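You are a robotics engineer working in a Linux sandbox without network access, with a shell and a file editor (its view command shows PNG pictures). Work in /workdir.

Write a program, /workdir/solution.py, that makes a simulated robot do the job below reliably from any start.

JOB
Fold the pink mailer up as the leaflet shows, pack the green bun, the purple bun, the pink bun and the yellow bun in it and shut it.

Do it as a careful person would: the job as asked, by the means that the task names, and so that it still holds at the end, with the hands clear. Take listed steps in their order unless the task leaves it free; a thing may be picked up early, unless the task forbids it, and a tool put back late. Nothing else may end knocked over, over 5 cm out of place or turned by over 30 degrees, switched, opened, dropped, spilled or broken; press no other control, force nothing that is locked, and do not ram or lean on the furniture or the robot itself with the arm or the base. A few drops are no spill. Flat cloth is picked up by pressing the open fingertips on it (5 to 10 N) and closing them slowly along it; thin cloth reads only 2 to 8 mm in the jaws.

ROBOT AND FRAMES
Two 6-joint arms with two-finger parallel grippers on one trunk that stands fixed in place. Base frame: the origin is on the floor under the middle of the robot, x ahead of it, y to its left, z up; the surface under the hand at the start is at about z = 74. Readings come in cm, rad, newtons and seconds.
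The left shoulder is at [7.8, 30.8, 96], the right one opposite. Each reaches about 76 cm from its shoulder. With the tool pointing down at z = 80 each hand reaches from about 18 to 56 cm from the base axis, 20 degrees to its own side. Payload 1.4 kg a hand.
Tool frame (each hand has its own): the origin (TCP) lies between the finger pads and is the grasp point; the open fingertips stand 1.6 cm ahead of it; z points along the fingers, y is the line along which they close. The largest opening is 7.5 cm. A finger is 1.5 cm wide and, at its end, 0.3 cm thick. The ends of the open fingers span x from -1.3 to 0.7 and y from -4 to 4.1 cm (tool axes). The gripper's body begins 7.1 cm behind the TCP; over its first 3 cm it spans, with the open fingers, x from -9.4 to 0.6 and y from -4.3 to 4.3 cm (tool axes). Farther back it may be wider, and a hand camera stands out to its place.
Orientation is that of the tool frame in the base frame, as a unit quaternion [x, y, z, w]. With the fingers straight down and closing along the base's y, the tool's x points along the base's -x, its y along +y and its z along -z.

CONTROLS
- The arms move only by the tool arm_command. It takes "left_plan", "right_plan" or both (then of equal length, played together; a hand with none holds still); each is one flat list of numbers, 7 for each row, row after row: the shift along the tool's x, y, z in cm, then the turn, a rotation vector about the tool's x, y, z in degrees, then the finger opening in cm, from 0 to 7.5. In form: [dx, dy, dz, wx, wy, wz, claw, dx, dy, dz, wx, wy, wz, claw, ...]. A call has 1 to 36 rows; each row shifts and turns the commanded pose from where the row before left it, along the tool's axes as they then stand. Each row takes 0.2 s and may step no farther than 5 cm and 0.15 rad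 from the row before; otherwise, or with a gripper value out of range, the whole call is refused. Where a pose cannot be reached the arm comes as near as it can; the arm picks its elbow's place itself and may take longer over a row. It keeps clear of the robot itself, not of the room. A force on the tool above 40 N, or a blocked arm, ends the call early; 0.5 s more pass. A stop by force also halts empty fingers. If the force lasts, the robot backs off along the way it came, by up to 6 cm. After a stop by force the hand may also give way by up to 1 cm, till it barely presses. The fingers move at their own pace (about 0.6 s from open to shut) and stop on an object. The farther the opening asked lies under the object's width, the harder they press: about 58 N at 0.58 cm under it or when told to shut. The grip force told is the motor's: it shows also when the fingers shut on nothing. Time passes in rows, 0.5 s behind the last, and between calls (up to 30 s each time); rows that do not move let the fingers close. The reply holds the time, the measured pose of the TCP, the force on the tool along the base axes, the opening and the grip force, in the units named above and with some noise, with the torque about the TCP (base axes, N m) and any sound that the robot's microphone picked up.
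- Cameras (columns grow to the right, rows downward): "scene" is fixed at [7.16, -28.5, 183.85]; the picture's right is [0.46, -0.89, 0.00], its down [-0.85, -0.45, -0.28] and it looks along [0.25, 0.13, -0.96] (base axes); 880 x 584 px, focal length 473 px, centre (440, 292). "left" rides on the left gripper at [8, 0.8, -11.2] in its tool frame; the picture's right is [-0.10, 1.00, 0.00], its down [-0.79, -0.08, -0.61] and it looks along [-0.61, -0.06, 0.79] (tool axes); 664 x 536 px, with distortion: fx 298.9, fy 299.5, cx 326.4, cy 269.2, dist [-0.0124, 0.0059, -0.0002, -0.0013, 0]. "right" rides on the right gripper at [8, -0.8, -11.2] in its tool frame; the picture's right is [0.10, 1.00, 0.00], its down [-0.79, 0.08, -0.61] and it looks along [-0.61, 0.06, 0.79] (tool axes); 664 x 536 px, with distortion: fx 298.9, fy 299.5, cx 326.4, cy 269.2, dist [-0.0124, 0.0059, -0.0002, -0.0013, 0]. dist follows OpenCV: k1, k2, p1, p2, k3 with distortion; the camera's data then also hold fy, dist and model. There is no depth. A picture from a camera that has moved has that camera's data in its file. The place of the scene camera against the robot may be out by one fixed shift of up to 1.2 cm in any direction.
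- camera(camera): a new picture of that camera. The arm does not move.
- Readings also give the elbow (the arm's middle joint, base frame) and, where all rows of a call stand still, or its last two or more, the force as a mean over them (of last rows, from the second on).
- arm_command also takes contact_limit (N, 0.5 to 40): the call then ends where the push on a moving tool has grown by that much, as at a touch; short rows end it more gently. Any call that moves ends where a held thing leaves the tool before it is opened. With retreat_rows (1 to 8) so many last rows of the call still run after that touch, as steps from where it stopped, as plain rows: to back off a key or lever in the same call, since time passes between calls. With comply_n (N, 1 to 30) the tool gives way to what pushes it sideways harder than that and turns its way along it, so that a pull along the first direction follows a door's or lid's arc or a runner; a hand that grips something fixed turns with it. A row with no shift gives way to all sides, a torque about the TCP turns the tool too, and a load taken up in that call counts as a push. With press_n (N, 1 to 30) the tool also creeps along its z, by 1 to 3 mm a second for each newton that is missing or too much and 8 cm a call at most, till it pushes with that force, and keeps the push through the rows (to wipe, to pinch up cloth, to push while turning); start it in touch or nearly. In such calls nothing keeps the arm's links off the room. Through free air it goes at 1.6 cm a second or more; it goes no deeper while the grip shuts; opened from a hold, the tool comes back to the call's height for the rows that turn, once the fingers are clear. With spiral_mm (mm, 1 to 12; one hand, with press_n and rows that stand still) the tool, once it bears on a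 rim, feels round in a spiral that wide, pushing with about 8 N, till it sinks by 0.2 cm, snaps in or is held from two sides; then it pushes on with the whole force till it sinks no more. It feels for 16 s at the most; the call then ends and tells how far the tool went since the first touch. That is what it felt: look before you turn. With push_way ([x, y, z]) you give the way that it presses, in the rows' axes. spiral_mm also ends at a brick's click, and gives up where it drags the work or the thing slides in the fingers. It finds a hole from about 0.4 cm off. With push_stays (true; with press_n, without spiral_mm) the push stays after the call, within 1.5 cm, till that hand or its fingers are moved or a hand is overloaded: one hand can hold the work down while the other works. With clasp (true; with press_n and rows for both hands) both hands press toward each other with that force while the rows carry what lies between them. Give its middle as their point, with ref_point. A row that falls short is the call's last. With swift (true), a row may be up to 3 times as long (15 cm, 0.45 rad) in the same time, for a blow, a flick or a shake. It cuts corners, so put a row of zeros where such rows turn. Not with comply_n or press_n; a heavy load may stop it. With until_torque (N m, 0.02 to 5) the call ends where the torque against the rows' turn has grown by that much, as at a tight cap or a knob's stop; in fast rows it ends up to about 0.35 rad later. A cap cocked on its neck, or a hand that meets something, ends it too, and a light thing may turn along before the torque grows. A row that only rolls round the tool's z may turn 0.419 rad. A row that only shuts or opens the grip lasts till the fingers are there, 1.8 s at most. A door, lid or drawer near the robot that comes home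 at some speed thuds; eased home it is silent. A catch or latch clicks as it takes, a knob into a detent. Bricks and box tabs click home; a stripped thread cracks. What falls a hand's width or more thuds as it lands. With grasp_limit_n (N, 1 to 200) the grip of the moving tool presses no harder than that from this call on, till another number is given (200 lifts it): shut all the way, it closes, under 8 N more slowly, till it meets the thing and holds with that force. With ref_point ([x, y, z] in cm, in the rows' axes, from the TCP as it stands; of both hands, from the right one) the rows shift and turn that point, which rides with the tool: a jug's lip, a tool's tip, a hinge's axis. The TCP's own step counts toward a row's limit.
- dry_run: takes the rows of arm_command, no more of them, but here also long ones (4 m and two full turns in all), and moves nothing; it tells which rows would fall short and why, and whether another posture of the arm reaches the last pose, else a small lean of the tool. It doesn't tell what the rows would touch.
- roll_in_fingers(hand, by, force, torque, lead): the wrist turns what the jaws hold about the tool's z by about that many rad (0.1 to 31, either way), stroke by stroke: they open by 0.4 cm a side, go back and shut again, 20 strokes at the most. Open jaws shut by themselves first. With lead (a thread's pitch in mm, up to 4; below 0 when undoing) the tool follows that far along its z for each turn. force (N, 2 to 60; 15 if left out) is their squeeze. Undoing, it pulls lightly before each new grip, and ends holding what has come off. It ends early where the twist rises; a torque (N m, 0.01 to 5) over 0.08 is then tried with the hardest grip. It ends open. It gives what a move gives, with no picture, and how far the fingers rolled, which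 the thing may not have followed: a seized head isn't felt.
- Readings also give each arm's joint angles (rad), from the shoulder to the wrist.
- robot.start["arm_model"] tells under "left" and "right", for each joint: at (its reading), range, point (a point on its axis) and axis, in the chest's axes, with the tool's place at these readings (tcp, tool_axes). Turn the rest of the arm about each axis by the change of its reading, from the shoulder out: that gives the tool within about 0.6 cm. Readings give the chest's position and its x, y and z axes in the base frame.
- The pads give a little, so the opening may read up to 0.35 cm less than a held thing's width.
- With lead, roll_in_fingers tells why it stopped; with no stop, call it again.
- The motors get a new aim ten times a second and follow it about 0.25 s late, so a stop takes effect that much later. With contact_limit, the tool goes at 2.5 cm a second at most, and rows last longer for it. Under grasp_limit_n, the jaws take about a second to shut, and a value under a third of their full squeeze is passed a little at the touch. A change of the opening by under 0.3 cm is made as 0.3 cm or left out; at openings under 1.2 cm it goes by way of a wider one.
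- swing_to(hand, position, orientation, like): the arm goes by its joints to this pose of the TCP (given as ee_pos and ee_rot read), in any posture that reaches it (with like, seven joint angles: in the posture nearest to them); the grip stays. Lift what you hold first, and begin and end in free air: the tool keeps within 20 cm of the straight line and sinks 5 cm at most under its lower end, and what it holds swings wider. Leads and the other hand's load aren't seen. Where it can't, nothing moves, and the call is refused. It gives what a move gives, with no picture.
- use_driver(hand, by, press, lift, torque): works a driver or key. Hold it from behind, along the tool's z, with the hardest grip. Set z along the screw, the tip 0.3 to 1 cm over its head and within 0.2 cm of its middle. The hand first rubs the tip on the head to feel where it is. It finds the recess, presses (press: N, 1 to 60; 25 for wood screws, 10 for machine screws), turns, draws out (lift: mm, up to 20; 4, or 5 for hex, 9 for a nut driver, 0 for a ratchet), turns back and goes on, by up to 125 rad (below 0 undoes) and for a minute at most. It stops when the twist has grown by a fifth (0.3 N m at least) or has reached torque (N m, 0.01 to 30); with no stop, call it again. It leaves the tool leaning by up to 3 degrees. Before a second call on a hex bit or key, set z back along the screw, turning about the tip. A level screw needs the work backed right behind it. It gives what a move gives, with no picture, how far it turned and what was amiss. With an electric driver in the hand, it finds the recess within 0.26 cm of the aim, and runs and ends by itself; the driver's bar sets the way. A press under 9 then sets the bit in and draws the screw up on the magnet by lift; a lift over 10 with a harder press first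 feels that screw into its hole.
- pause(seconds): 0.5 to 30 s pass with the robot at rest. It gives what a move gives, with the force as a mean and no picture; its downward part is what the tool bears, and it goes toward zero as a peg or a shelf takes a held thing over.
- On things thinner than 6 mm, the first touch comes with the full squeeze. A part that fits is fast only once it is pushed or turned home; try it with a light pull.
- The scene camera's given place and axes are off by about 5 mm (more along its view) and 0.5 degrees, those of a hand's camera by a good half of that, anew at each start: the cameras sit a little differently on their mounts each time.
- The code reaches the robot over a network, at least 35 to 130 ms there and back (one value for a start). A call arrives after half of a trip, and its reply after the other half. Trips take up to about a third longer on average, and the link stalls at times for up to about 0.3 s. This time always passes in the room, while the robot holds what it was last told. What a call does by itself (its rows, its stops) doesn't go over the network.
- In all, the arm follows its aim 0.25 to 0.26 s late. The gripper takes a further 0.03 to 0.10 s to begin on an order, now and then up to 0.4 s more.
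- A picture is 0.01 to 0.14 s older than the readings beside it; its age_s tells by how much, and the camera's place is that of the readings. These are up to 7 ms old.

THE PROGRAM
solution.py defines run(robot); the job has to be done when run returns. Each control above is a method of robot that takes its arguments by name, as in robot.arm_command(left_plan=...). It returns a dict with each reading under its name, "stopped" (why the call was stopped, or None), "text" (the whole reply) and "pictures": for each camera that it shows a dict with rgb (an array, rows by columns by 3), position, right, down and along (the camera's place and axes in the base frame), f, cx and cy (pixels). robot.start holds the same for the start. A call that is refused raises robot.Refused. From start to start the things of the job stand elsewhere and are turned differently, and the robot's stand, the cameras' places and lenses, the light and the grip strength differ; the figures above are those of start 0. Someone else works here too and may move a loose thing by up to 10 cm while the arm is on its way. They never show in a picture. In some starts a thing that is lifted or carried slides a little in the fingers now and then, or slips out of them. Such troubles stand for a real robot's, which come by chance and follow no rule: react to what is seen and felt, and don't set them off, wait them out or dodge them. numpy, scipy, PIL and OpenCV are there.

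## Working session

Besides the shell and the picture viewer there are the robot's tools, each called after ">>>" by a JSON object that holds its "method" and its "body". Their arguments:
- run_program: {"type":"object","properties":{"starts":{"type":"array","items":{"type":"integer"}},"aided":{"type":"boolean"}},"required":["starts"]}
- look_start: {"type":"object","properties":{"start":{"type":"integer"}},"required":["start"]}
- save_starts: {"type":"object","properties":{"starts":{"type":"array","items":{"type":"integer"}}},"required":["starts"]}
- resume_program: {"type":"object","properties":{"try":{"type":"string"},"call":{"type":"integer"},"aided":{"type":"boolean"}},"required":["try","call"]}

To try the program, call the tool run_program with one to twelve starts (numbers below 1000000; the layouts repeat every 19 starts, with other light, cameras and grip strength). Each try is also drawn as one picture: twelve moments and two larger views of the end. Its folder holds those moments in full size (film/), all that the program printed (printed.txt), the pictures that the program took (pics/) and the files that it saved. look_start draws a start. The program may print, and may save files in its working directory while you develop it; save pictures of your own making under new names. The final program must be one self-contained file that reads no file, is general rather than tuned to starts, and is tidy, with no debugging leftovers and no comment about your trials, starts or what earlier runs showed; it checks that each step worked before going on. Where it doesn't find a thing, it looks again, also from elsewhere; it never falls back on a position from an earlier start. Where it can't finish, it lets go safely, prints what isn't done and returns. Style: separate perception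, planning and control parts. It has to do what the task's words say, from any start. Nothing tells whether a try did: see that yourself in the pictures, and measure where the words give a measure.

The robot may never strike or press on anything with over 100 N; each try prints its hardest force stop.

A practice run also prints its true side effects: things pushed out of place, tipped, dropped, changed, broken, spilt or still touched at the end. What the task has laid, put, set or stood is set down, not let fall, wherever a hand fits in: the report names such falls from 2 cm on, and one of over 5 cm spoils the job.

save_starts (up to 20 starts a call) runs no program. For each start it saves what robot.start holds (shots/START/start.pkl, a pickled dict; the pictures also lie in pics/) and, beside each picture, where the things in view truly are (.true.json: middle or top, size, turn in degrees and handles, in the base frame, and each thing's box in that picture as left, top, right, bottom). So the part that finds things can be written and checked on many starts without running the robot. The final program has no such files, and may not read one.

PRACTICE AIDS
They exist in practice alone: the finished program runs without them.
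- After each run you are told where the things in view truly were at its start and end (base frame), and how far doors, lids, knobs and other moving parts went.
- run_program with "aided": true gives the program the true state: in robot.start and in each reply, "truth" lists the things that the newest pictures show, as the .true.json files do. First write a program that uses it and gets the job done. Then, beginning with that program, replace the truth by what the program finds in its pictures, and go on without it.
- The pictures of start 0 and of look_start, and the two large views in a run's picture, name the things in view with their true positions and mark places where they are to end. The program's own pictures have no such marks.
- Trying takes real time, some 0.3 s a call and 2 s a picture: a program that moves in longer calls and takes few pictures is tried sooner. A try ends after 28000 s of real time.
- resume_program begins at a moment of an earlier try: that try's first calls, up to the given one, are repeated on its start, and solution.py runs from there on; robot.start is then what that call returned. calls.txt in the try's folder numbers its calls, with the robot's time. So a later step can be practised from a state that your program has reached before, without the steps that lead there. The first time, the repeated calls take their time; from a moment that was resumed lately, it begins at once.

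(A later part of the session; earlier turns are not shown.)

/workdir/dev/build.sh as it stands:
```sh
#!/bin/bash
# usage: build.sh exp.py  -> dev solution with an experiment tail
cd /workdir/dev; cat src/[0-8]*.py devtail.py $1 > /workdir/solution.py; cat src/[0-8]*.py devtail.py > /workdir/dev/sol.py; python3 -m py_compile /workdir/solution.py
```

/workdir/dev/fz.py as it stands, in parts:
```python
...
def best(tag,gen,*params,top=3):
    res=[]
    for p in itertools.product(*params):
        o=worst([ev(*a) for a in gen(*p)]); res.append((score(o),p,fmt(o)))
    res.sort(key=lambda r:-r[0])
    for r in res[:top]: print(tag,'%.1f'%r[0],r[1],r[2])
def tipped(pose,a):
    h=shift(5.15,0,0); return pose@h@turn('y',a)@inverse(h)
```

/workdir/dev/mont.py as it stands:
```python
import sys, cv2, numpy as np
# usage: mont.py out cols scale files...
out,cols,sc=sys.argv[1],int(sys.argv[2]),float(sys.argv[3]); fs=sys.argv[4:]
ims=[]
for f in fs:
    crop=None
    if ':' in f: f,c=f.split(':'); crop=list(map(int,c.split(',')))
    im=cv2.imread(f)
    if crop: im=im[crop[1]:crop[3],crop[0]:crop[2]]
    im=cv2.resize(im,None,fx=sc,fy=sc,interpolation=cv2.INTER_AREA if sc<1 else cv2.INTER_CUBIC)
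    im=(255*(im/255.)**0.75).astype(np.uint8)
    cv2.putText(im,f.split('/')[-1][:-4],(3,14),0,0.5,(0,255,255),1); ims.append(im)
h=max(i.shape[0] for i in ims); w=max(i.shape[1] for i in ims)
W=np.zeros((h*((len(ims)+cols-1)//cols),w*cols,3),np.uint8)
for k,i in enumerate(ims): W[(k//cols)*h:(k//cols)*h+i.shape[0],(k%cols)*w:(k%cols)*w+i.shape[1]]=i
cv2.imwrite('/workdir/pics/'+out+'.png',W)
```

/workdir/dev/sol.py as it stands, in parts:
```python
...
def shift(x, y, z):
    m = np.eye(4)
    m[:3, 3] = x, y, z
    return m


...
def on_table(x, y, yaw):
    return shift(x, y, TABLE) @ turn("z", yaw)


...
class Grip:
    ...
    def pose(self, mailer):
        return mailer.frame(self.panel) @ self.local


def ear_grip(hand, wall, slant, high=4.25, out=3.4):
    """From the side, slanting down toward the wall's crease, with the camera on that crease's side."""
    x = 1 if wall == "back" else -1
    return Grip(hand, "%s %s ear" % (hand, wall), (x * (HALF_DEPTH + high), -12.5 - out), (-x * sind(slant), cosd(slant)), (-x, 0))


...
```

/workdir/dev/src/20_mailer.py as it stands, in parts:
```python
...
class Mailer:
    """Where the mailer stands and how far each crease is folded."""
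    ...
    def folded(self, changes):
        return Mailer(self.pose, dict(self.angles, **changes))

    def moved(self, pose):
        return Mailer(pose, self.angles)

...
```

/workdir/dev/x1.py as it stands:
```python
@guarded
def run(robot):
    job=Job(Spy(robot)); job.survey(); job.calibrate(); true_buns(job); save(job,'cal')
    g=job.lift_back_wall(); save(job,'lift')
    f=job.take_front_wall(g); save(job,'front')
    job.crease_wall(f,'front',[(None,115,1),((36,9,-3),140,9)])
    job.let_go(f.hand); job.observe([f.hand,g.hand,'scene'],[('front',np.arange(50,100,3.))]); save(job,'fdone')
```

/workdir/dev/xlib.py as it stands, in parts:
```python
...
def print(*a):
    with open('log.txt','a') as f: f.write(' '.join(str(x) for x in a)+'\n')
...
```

View /workdir/runs/029_start10/film.png

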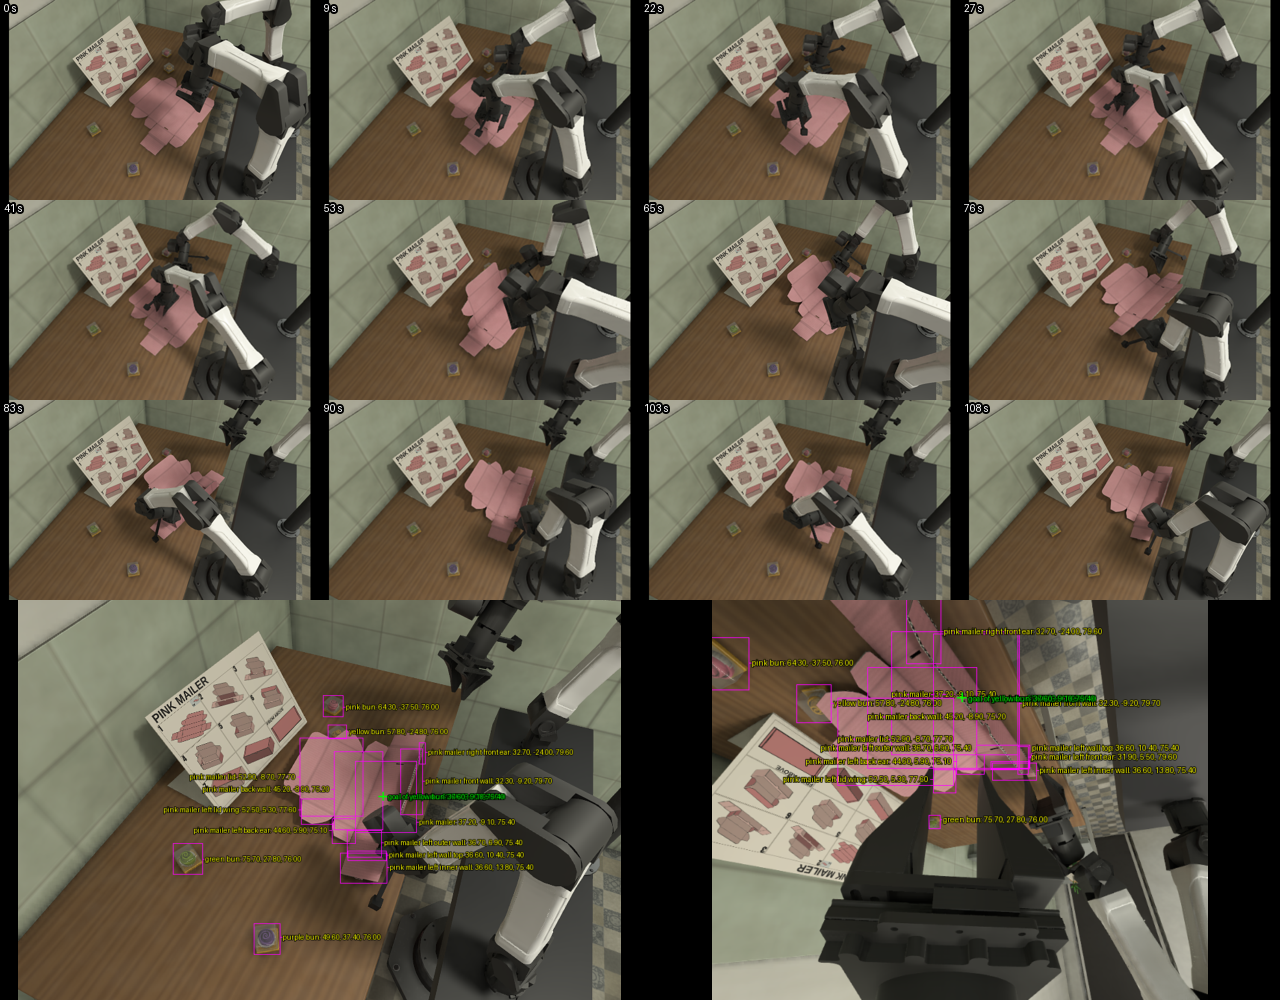

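View /workdir/pics/leaflet.png

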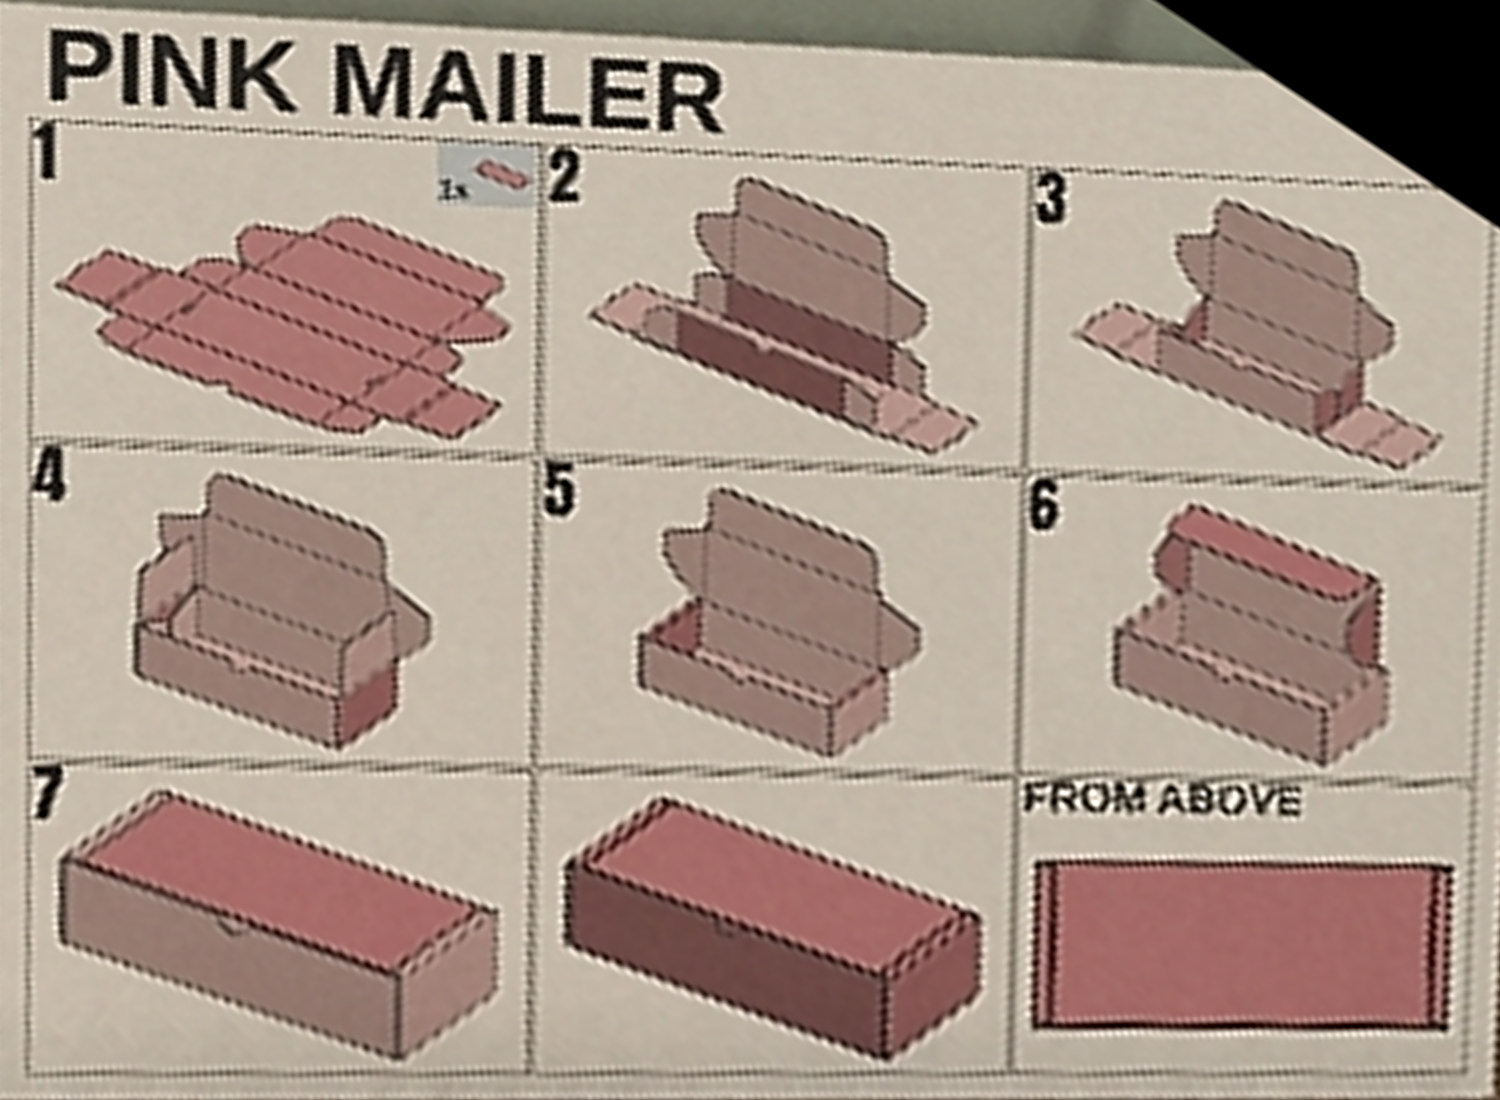

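```bash
cd /workdir; d=runs/029_start10; python3 dev/mont.py m 2 1.0 $d/fit_067_left.jpg $d/fit_067_right.jpg $d/fit_067_scene.jpg:250,50,880,584 $d/film/11_108s.png:200,80,864,616; python3 -c "
from PIL import Image; print(Image.open('$d/film/11_108s.png').size)"
```

```text
(640, 400)
```

View /workdir/pics/m.png

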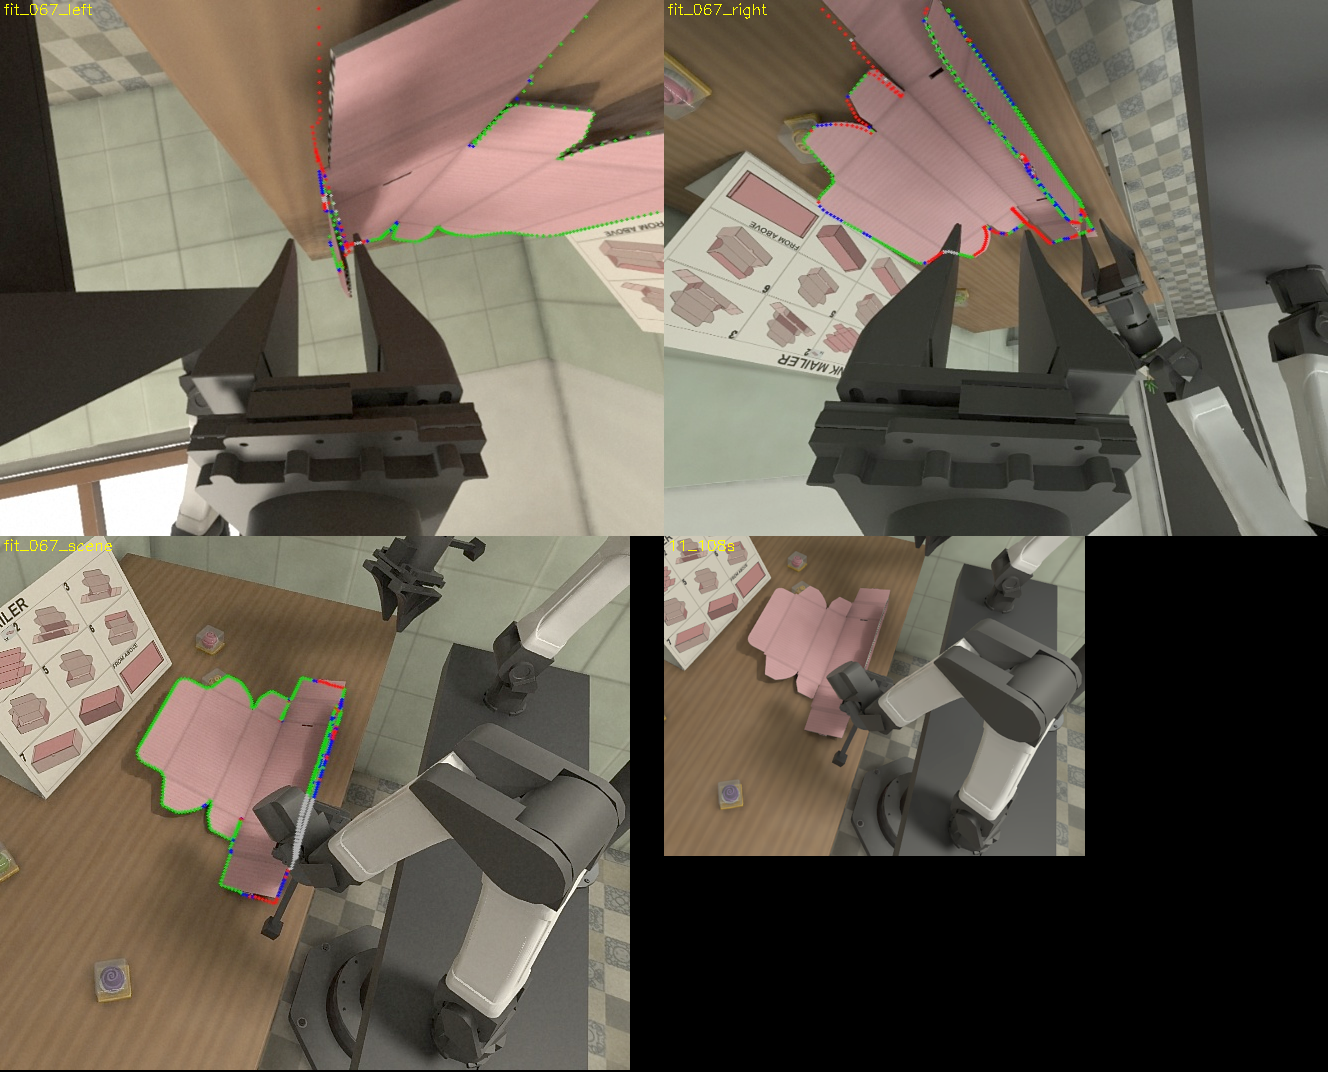

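```bash
cd /workdir/dev; cat fz.py vis.py util.py mont.py
```

```text
import sys; sys.path.insert(0,'/workdir/dev')
from sol import *
import itertools
LAY=pickle.load(open('/workdir/dev/layouts.pkl','rb'))
CAL={h:Calibration(h,np.eye(4)) for h in HANDS}
for c in CAL.values(): c.x[:]=0
NEAR=leaflet_dots(on_table(57,2,0))
def face(m,name,pt,ang,flip):
    z=np.array([cosd(ang),sind(ang),0]); return m.frame(name)@place((pt[0],pt[1],0.15),aim(z,np.cross((0,0,flip),z)))
def ear_grasp(m,side,wall,psi,R=9.4,Y=15.7):
    s=SIDE[side]; e=1 if wall=='back' else -1
    z=np.array([-e*sind(psi),-s*cosd(psi),0]); return m.frame(side+' '+wall+' ear')@place((e*R,s*Y,0.15),aim(z,(-e,0,0)))
def ev(h,m,pose,w=0.0,other=None,leaf=NEAR,held=True):
    q=CAL[h].joints_for(pose)
    if q is None: return {'j':-9,'jn':0}
    d=m.dots()
    if held: d=d[(apply(inverse(pose),d)[:,2]<-0.5)]
    ob=None if other is None or CAL[OTHER[h]].joints_for(other[0]) is None else whole_arm_balls(CAL[OTHER[h]].frames(CAL[OTHER[h]].joints_for(other[0])),other[1])
    g=Room(CAL[h],np.vstack([d,leaf]),ob).gaps(q,w); mj=np.degrees(np.minimum(q-JOINT_LOW,JOINT_HIGH-q))
    g['j']=mj.min()/10; g['jn']=mj.argmin()+1
    md=m.dots(); g['cardplate']=PLATE.distance(md).min(); L=apply(inverse(on_table(57,2,0)@turn('y',LEAFLET_LEAN)),md); g['cardleaf']=(-L[:,0]).min() if leaf is NEAR else 9
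    return g
def worst(es):
    o={}
    for e in es:
        for k,v in e.items():
            if k!='jn' and v<o.get(k,99):
                o[k]=v
                if k=='j': o['jn']=e['jn']
    return o
def score(o): return min(v+(0.5 if k=='hand' else 0) for k,v in o.items() if k!='jn')
def fmt(o): return ' '.join('%s %.1f'%(k+(str(o['jn']) if k=='j' else ''),v) for k,v in o.items() if k!='jn' and v<2.9)
def best(tag,gen,*params,top=3):
    res=[]
    for p in itertools.product(*params):
        o=worst([ev(*a) for a in gen(*p)]); res.append((score(o),p,fmt(o)))
    res.sort(key=lambda r:-r[0])
    for r in res[:top]: print(tag,'%.1f'%r[0],r[1],r[2])
def tipped(pose,a):
    h=shift(5.15,0,0); return pose@h@turn('y',a)@inverse(h)
import sys; sys.path.insert(0,'/workdir/dev')
from sol import *
from util import loadpic
def draw(view,m,pose=None,up=1):
    old=view.pose
    if pose is not None: view.pose=pose
    o=Outline(view,m); s=o.support(); c=o.covered(); view.pose=old
    im=cv2.resize(view.rgb[...,::-1].copy(),None,fx=up,fy=up,interpolation=cv2.INTER_CUBIC)
    for p,n,ss,cc in zip(o.pixels,o.normal,s,c):
        col=(160,160,160) if cc else (0,200,0) if ss>0.5 else (255,0,0) if ss>0.2 else (0,0,255)
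        cv2.circle(im,tuple(np.round(((p+0.5)*up-0.5)*16).astype(int)),20,col,-1,cv2.LINE_AA,4)
    return im
def hview(job,path):
    name=path.split('_')[-1][:-4]; v=View(name,loadpic(path))
    if name in HANDS:
        cal=job.rig.cal[name]; v.read=v.told@inverse(cal.nominal_mount); v.pose=cal.true(v.read)@cal.mount()
    return v
def offline(run,name):
    d,n=sys.modules['sol']._U(open('/workdir/runs/%s/ck_%s.pkl'%(run,name),'rb')).load(); job=Job.__new__(Job); job.__dict__.update(d); return job
def tile(ims,cols,path='/workdir/pics/m.png'):
    h=max(i.shape[0] for i in ims); w=max(i.shape[1] for i in ims); rows=(len(ims)+cols-1)//cols
    out=np.zeros((rows*h,cols*w,3),np.uint8)
    for k,i in enumerate(ims): out[k//cols*h:k//cols*h+i.shape[0],k%cols*w:k%cols*w+i.shape[1]]=i
    cv2.imwrite(path,out)
import json, pickle, numpy as np, cv2
np.set_printoptions(precision=2,suppress=True,linewidth=200)
def truth(i):
    th={}
    for c in ['scene','left','right']:
        for t in json.load(open(f'/workdir/shots/{i}/pics/000_{c}.true.json'))['things']:
            th[t['name']]=t
    return th
def start(i): return pickle.load(open(f'/workdir/shots/{i}/start.pkl','rb'))
def loadpic(path):
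    d=json.load(open(path[:-4]+'.json'))
    for k in ['position','right','down','along']: d[k]=np.array(d[k],float)
    d['rgb']=cv2.imread(path)[:,:,::-1].copy()
    return d
def project(p,P):
    P=np.asarray(P,float); d=P-p['position']
    z=d@p['along']; x=d@p['right']/z; y=d@p['down']/z
    if 'dist' in p:
        k1,k2,p1,p2,k3=p['dist']; r2=x*x+y*y; g=1+k1*r2+k2*r2*r2+k3*r2**3
        x,y=x*g+2*p1*x*y+p2*(r2+2*x*x), y*g+p1*(r2+2*y*y)+2*p2*x*y
    return np.stack([p['cx']+p['f']*x,p['cy']+p.get('fy',p['f'])*y],-1)
def rz(a): return np.array([[np.cos(a),-np.sin(a),0],[np.sin(a),np.cos(a),0],[0,0,1]])
import sys, cv2, numpy as np
# usage: mont.py out cols scale files...
out,cols,sc=sys.argv[1],int(sys.argv[2]),float(sys.argv[3]); fs=sys.argv[4:]
ims=[]
for f in fs:
    crop=None
    if ':' in f: f,c=f.split(':'); crop=list(map(int,c.split(',')))
    im=cv2.imread(f)
    if crop: im=im[crop[1]:crop[3],crop[0]:crop[2]]
    im=cv2.resize(im,None,fx=sc,fy=sc,interpolation=cv2.INTER_AREA if sc<1 else cv2.INTER_CUBIC)
    im=(255*(im/255.)**0.75).astype(np.uint8)
    cv2.putText(im,f.split('/')[-1][:-4],(3,14),0,0.5,(0,255,255),1); ims.append(im)
h=max(i.shape[0] for i in ims); w=max(i.shape[1] for i in ims)
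W=np.zeros((h*((len(ims)+cols-1)//cols),w*cols,3),np.uint8)
for k,i in enumerate(ims): W[(k//cols)*h:(k//cols)*h+i.shape[0],(k%cols)*w:(k%cols)*w+i.shape[1]]=i
cv2.imwrite('/workdir/pics/'+out+'.png',W)
```

```bash
cd /workdir/dev; ./build.sh x1.py; cat > /tmp/f1.py <<'E'
from fz import *
gA=ear_grip('left','back',20,3.25,3.2)
def hand(x,y,yaw,a,ear,sl):
    m=Mailer(on_table(x,y,yaw),{'back':a,'left back ear':ear}); gB=ear_grip('right','back',sl,4.25,3.5)
    m0=m.folded({'back':0,'left back ear':48})
    return [('left',m,gA.pose(m)),('left',m0,gA.pose(m0)),('right',m,gB.pose(m)),('right',m,gB.pose(m)@shift(0,0,-4),3.0)]
best('handover',hand,(30,33,36),(-8,-4,0,4,8),(-20,-10,0,10),(45,60),(30,45),(37,),top=8)
def fold(x,y,yaw,lo,hi,sl):
    gB=ear_grip('right','back',sl,4.25,3.5)
    return [('right',m,gB.pose(m)) for m in [Mailer(on_table(x,y,yaw),{'back':a}) for a in np.linspace(lo,hi,4)]]
for lo,hi in ((45,140),(60,140),(45,120),(70,140)):
    best('fold',fold,(33,36,39),(-4,0,4,8),(-20,-10,0,10),(lo,),(hi,),(30,37,44),top=3)
def front(x,y,yaw,tip,sl):
    gB=ear_grip('right','back',37,4.25,3.5); gF=ear_grip('left','front',sl,4.25,3.5)
    m0=Mailer(on_table(x,y,yaw),{'back':82}); m=tipped(m0.pose,tip); m=m0.moved(m); m2=m0.folded({'front':55})
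    return [('right',m0,gB.pose(m0)),('right',m,gB.pose(m)),('left',m,gF.pose(m)),('left',m,gF.pose(m)@shift(0,0,-4),3.0),('left',m2,gF.pose(m2))]
for tip in (20,28,36):
    best('front',front,(33,36,39),(-12,-8,-4,0,4),(-20,-10,0,10),(tip,),(37,),top=3)
def ffold(x,y,yaw,lo,hi,sl):
    gB=ear_grip('right','front',sl,4.25,3.5)
    return [('right',m,gB.pose(m)) for m in [Mailer(on_table(x,y,yaw),{'back':82,'front':a}) for a in np.linspace(lo,hi,4)]]
for lo,hi in ((45,140),(60,140),(45,120),(70,140)):
    best('ffold',ffold,(33,36,39),(0,4,8,12),(-10,0,10,20),(lo,),(hi,),(30,37,44),top=3)
E
time PYTHONPATH=. python3 /tmp/f1.py
```

```text
Traceback (most recent call last):
  File "/tmp/f1.py", line 1, in <module>
    from fz import *
  File "/workdir/dev/fz.py", line 2, in <module>
    from sol import *
  File "/workdir/dev/sol.py", line 4, in <module>
    import cv2
ModuleNotFoundError: No module named 'cv2'

real	0m0.064s
user	0m0.055s
sys	0m0.008s
```

```bash
cd /workdir/dev; echo $PYTHONPATH; time PYTHONPATH=$PYTHONPATH:/workdir/dev python3 /tmp/f1.py
```

```text
handover 0.0 (30, -8, 0, 60, 30, 37) table 0.8 hand 0.0 arm 2.9 j4 0.4 cardleaf 0.0
handover 0.0 (30, -8, 0, 60, 45, 37) table 0.8 hand 0.5 arm 2.9 j4 0.4 cardleaf 0.0
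handover 0.0 (30, -4, 0, 60, 30, 37) table 0.8 hand 0.0 arm 2.5 j4 1.1 cardleaf 0.0
handover 0.0 (30, -4, 0, 60, 45, 37) table 0.8 hand 0.5 arm 2.5 j4 1.1 cardleaf 0.0
handover 0.0 (30, 0, 0, 60, 30, 37) table 0.8 hand 0.0 arm 2.3 j4 1.8 cardleaf 0.0
handover 0.0 (30, 0, 0, 60, 45, 37) table 0.8 hand 0.5 arm 2.3 j4 1.8 cardleaf 0.0
handover 0.0 (30, 4, 0, 45, 30, 37) table 0.8 hand 0.0 j4 0.2 cardleaf 0.0
handover 0.0 (30, 4, 0, 45, 45, 37) table 0.8 hand 0.5 j4 0.2 cardleaf 0.0
fold -0.4 (36, 4, 0, 45, 140, 30) table -0.4 stand 1.4 hand 1.0 arm 0.7 j4 -0.1
fold -0.4 (39, -4, -10, 45, 140, 30) table -0.4 stand -0.3 hand 1.0 j4 -0.2
fold -0.7 (33, -4, 0, 45, 140, 30) table -0.4 stand -0.2 hand 1.0 j4 -0.7
fold 0.9 (36, -4, 0, 60, 140, 37) table 0.9 stand 1.1 hand 0.5 j4 0.9
fold 0.9 (33, 8, 10, 60, 140, 37) table 0.9 stand 2.6 hand 0.5 arm 1.0 j4 1.2
fold 0.8 (39, 0, 0, 60, 140, 37) table 0.9 hand 0.5 j4 0.8
fold 1.0 (36, 8, -20, 45, 120, 37) table 1.2 stand 2.4 hand 0.5 j3 1.4
fold 1.0 (39, 8, -20, 45, 120, 37) table 1.2 stand 2.5 hand 0.5 j3 1.9
fold 1.0 (33, 8, -10, 45, 120, 37) table 1.2 stand 2.7 hand 0.5 j3 1.4
fold 0.9 (36, 4, 10, 70, 140, 37) table 0.9 hand 0.5 arm 1.3 j4 1.7
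fold 0.9 (33, 0, 10, 70, 140, 37) table 0.9 hand 0.5 j4 1.9
fold 0.9 (33, 4, 10, 70, 140, 37) table 0.9 stand 2.6 hand 0.5 j4 1.6
front -0.6 (39, -4, -20, 20, 37) table 1.9 stand 1.0 hand 0.5 j6 -0.6
front -1.1 (39, -8, -20, 20, 37) table 1.9 stand -0.0 hand 0.5 j4 -1.1
front -1.3 (39, -12, -20, 20, 37) table 1.9 stand -0.3 hand 0.5 j4 -1.3
front 1.0 (39, -8, -20, 28, 37) table 1.8 stand 2.3 hand 0.5 j6 1.3
front 1.0 (39, -12, -20, 28, 37) table 1.8 stand 1.8 hand 0.5 j4 1.0
front 0.0 (39, 0, -10, 28, 37) table 1.8 stand 0.6 hand 0.5 j6 0.0
front 1.0 (36, -8, -20, 36, 37) table 1.3 hand 0.5 j6 1.4
front 1.0 (39, -8, -20, 36, 37) table 1.3 hand 0.5 j6 1.2
front 0.9 (33, -12, -20, 36, 37) table 1.3 hand 0.5 j3 0.9
ffold -0.4 (33, 0, 10, 45, 140, 30) table -0.4 stand -0.2 hand -0.4 j4 -0.1
ffold -0.4 (33, 4, 10, 45, 140, 30) table -0.4 stand -0.3 hand -0.4 j4 -0.1
ffold -0.4 (36, 8, 10, 45, 140, 37) table 0.9 stand -0.2 hand -0.9 arm 1.2 j4 -0.4
ffold -0.4 (36, 0, 0, 60, 140, 30) table -0.4 stand 1.9 hand -0.4 j3 0.4
ffold -0.4 (36, 12, 0, 60, 140, 30) table -0.4 stand 1.1 hand -0.4 j4 0.9
ffold -0.4 (39, 0, -10, 60, 140, 30) table -0.4 stand 0.1 hand -0.4 j4 -0.4
ffold 0.6 (36, 12, 20, 45, 120, 44) table 1.7 stand 1.2 hand 0.1 j4 0.7
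ffold 0.6 (33, 12, 20, 45, 120, 44) table 1.7 stand 1.0 hand 0.1 j3 1.4
ffold 0.6 (33, 8, 20, 45, 120, 44) table 1.7 stand 1.5 hand 0.1 j3 1.0
ffold -0.4 (33, 8, 0, 70, 140, 30) table -0.4 stand 1.3 hand -0.4 j3 0.6
ffold -0.4 (36, 0, 0, 70, 140, 30) table -0.4 hand -0.4 j4 1.2
ffold -0.4 (36, 12, -10, 70, 140, 30) table -0.4 stand -0.3 hand -0.4 j3 1.2
real	0m7.440s
user	0m7.156s
sys	0m0.191s
```

```bash
cd /workdir/dev; . env.sh; cat > /tmp/f1.py <<'E'
from fz import *
def retake(x,y,yaw,sl,hi,out):
    gA=ear_grip('right','back',sl,hi,out); gF=ear_grip('left','front',40)
    m=Mailer(on_table(x,y,yaw),{'back':33,'right back ear':24,'front':82})
    return [('right',m,gA.pose(m)),('right',m,gA.pose(m)@shift(0,0,-4),3.0),('left',m,gF.pose(m))]
best('retake',retake,(30,33,36,39),(-8,-4,0,4,8),(-20,-10,0,10),(37,),(4.25,3.9),(3.5,),top=8)
def fold(x,y,yaw,lo,hi,sl,e0,e1):
    gB=ear_grip('right','back',sl,4.25,3.5)
    return [('right',m,gB.pose(m)) for m in [Mailer(on_table(x,y,yaw),{'front':82,'back':a,'right back ear':e}) for a,e in zip(np.linspace(lo,hi,4),np.linspace(e0,e1,4))]]
for lo,hi,e0,e1 in ((33,110,24,10),(33,120,24,5),(33,140,24,0),(62,140,10,10),(62,140,10,0),(62,140,15,15)):
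    best('fold',fold,(33,36,39),(-4,0,4,8),(-20,-10,0,10),(lo,),(hi,),(37,42),(e0,),(e1,),top=3)
E
time python3 /tmp/f1.py
```

```text
retake -0.4 (30, -4, -10, 37, 3.9, 3.5) table 2.0 hand -0.9 j3 2.2
retake -0.4 (36, 0, 0, 37, 3.9, 3.5) table 2.0 hand -0.9 arm 2.4 j4 0.1
retake -0.4 (39, 0, -10, 37, 3.9, 3.5) table 2.0 hand -0.9 j4 1.7 cardleaf 0.0
retake -0.4 (30, -8, -20, 37, 3.9, 3.5) table 2.0 hand -0.9 cardplate 2.5
retake -0.4 (30, -8, 0, 37, 3.9, 3.5) table 2.0 stand 1.0 hand -0.9 j4 0.6
retake -0.4 (30, -4, -20, 37, 3.9, 3.5) table 2.0 hand -0.9 j6 2.1 cardplate 2.5
retake -0.4 (30, -4, 0, 37, 3.9, 3.5) table 2.0 stand 1.0 hand -0.9 j3 0.9
retake -0.4 (30, 0, 0, 37, 3.9, 3.5) table 2.0 stand 1.0 hand -0.9 j3 0.9
fold -0.6 (33, -4, -10, 33, 110, 37, 24, 10) table 1.6 hand -1.1 j3 0.8
fold -0.6 (33, 0, 0, 33, 110, 37, 24, 10) table 1.6 hand -1.1 j4 2.0
fold -0.6 (33, 4, 0, 33, 110, 37, 24, 10) table 1.6 hand -1.1 arm 1.8 j3 2.1
fold -0.6 (33, 4, 0, 33, 120, 42, 24, 5) table 2.1 hand -1.1 arm 0.8 j4 1.7
fold -0.6 (36, 8, -20, 33, 120, 42, 24, 5) table 2.1 stand 1.4 hand -1.1 j3 1.5 cardleaf 2.1
fold -0.6 (33, -4, 0, 33, 120, 42, 24, 5) table 2.1 hand -1.1 j4 0.8
fold -0.6 (33, -4, 0, 33, 140, 42, 24, 0) table 1.5 stand -0.2 hand -1.1 j4 0.2
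fold -0.6 (36, -4, 0, 33, 140, 42, 24, 0) table 1.5 stand 0.2 hand -1.1 j4 -0.3
fold -0.6 (36, 0, 0, 33, 140, 42, 24, 0) table 1.5 stand -0.1 hand -1.1 arm 0.9 j4 0.2
fold -0.8 (36, 0, 10, 62, 140, 42, 10, 10) table -0.8 stand 2.7 hand -0.6 arm 1.8 j4 0.4
fold -0.8 (39, 0, 10, 62, 140, 42, 10, 10) table -0.8 hand -0.6 arm -0.3 j4 0.4
fold -0.8 (39, 8, 0, 62, 140, 42, 10, 10) table -0.8 stand 1.5 hand -0.6 j4 -0.5
fold -0.1 (36, -4, 0, 62, 140, 42, 10, 0) table 1.5 stand 0.2 hand -0.6 j4 1.3
fold -0.1 (36, 4, 0, 62, 140, 37, 10, 0) table 0.9 stand 0.5 hand -0.6 j4 0.2
fold -0.1 (33, 0, 10, 62, 140, 42, 10, 0) table 1.5 stand 2.0 hand -0.6 j3 1.7
fold -2.0 (33, -4, 10, 62, 140, 42, 15, 15) table -2.0 stand -1.0 hand -1.0 j4 -0.9
fold -2.0 (36, 0, 10, 62, 140, 42, 15, 15) table -2.0 stand 1.7 hand -1.0 j4 -0.7
fold -2.0 (36, 8, 0, 62, 140, 42, 15, 15) table -2.0 stand -2.0 hand -1.0 j4 -2.0
real	0m3.170s
user	0m3.258s
sys	0m0.104s
```

```bash
cd /workdir/dev; . env.sh; cat > /tmp/f1.py <<'E'
from fz import *
gA=ear_grip('left','back',20,3.25,3.2)
def hand(x,y,yaw,a,sl,hi):
    m=Mailer(on_table(x,y,yaw),{'back':a,'left back ear':35}); gB=ear_grip('right','back',sl,4.25,3.5)
    m0=m.folded({'back':41})
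    return [('left',m,gA.pose(m)),('left',m0,gA.pose(m0)),('right',m,gB.pose(m)@shift(0,0,-4),3.0)]+[('right',k,gB.pose(k)) for k in [m.folded({'back':b}) for b in np.linspace(a,hi,4)]]
for a in (52,62): best('handover',hand,(30,33,36,39),(-8,-4,0,4,8),(-20,-10,0,10),(a,),(37,),(118,),top=5)
def front(x,y,yaw,tip,sl):
    gB=ear_grip('right','back',37,4.25,3.5); gF=ear_grip('left','front',sl,4.25,3.5)
    m0=Mailer(on_table(x,y,yaw),{'back':68}); m=tipped(m0.pose,tip); m=m0.moved(m).folded({'back':63}); m2=m0.folded({'front':55}); m3=m0.folded({'front':110})
    return [('right',m0,gB.pose(m0)),('right',m,gB.pose(m)),('left',m,gF.pose(m)),('left',m,gF.pose(m)@shift(0,0,-4),3.0),('left',m2,gF.pose(m2)),('left',m3,gF.pose(m3))]
for tip in (20,24,28):
    best('front',front,(33,36,39),(-12,-8,-4,0,4),(-30,-20,-10),(tip,),(37,42),top=4)
def ffold(x,y,yaw,lo,hi,sl):
    gB=ear_grip('right','front',sl,4.25,3.5)
    return [('right',m,gB.pose(m)) for m in [Mailer(on_table(x,y,yaw),{'back':67,'front':a}) for a in np.linspace(lo,hi,4)]]
for lo,hi in ((62,142),):
    best('ffold',ffold,(33,36,39),(0,4,8,12),(-10,0,10,20),(lo,),(hi,),(37,42),top=6)
E
time python3 /tmp/f1.py
```

```text
handover 0.7 (33, 8, 0, 52, 37, 118) table 1.7 hand 0.2 arm 1.8 j4 1.2
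handover 0.7 (36, 8, -20, 52, 37, 118) table 1.7 stand 2.8 hand 0.2 j3 1.4
handover 0.7 (39, 8, -20, 52, 37, 118) table 1.7 stand 2.9 hand 0.2 j4 0.9 cardleaf 2.1
handover 0.7 (36, 0, -10, 52, 37, 118) table 1.7 hand 0.2 j4 1.4
handover 0.7 (39, 8, -10, 52, 37, 118) table 1.7 hand 0.2 arm 1.7 j4 2.5 cardleaf 2.8
handover 0.7 (33, 8, 0, 62, 37, 118) table 2.1 hand 0.2 j3 2.4
handover 0.7 (36, 8, 0, 62, 37, 118) table 2.1 hand 0.2 j4 2.3
handover 0.7 (39, 8, -10, 62, 37, 118) table 2.1 hand 0.2 j3 2.7 cardleaf 2.8
handover 0.7 (30, 8, -10, 62, 37, 118) table 2.1 stand 1.4 hand 0.2 j3 0.9
handover 0.7 (33, 0, -10, 62, 37, 118) table 2.1 hand 0.2 j3 0.9
front -0.1 (36, -12, -30, 20, 37) table 1.1 hand 0.5 arm 2.8 j4 -0.1
front -0.1 (36, -8, -30, 20, 42) table 1.1 stand 2.6 hand 0.5 j6 -0.1
front -0.1 (36, -12, -30, 20, 42) table 1.1 stand 1.9 hand 0.5 j4 -0.1
front -0.5 (33, -8, -30, 20, 42) table 1.1 stand -0.5 hand 0.5 j4 -0.5 cardplate 0.6
front 0.7 (33, -12, -30, 24, 37) table 0.8 stand 1.8 hand 0.5 j4 0.7 cardplate 0.9
front 0.4 (39, -4, -20, 24, 42) table 0.8 stand 0.6 hand 0.5 j4 0.4 cardleaf 1.4
front 0.1 (39, -8, -20, 24, 37) table 0.8 stand 1.1 hand 0.5 j4 0.1 cardleaf 1.4
front 0.1 (33, -12, -30, 24, 42) table 0.8 stand 0.2 hand 0.5 j4 0.1 cardplate 0.9
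front 0.4 (36, -4, -20, 28, 42) table 0.5 stand 1.0 hand 0.5 j6 0.4 cardleaf 2.7
front 0.1 (36, -12, -30, 28, 42) table 0.2 hand 0.5 j4 0.1 cardleaf 2.4
front 0.1 (36, -8, -20, 28, 42) table 0.2 stand 0.2 hand 0.5 j4 0.1 cardleaf 2.7
front 0.1 (33, -12, -30, 28, 37) table 0.1 stand 2.8 hand 0.5 j6 0.8 cardplate 0.9
ffold 0.2 (39, 4, -10, 62, 142, 37) table 0.7 stand 0.2 hand -0.3 j3 0.4
ffold 0.2 (39, 8, 0, 62, 142, 37) table 0.7 hand -0.3 arm 1.7 j4 1.2
ffold 0.2 (36, 0, 0, 62, 142, 37) table 0.7 stand 1.7 hand -0.3 j3 0.4
ffold 0.2 (33, 8, 10, 62, 142, 37) table 0.7 stand 2.6 hand -0.3 j4 0.3
ffold 0.2 (39, 12, 0, 62, 142, 37) table 0.7 hand -0.3 arm 1.8 j3 2.0
ffold 0.2 (36, 8, 0, 62, 142, 37) table 0.7 stand 1.7 hand -0.3 j3 0.9
real	0m3.485s
user	0m3.556s
sys	0m0.090s
```

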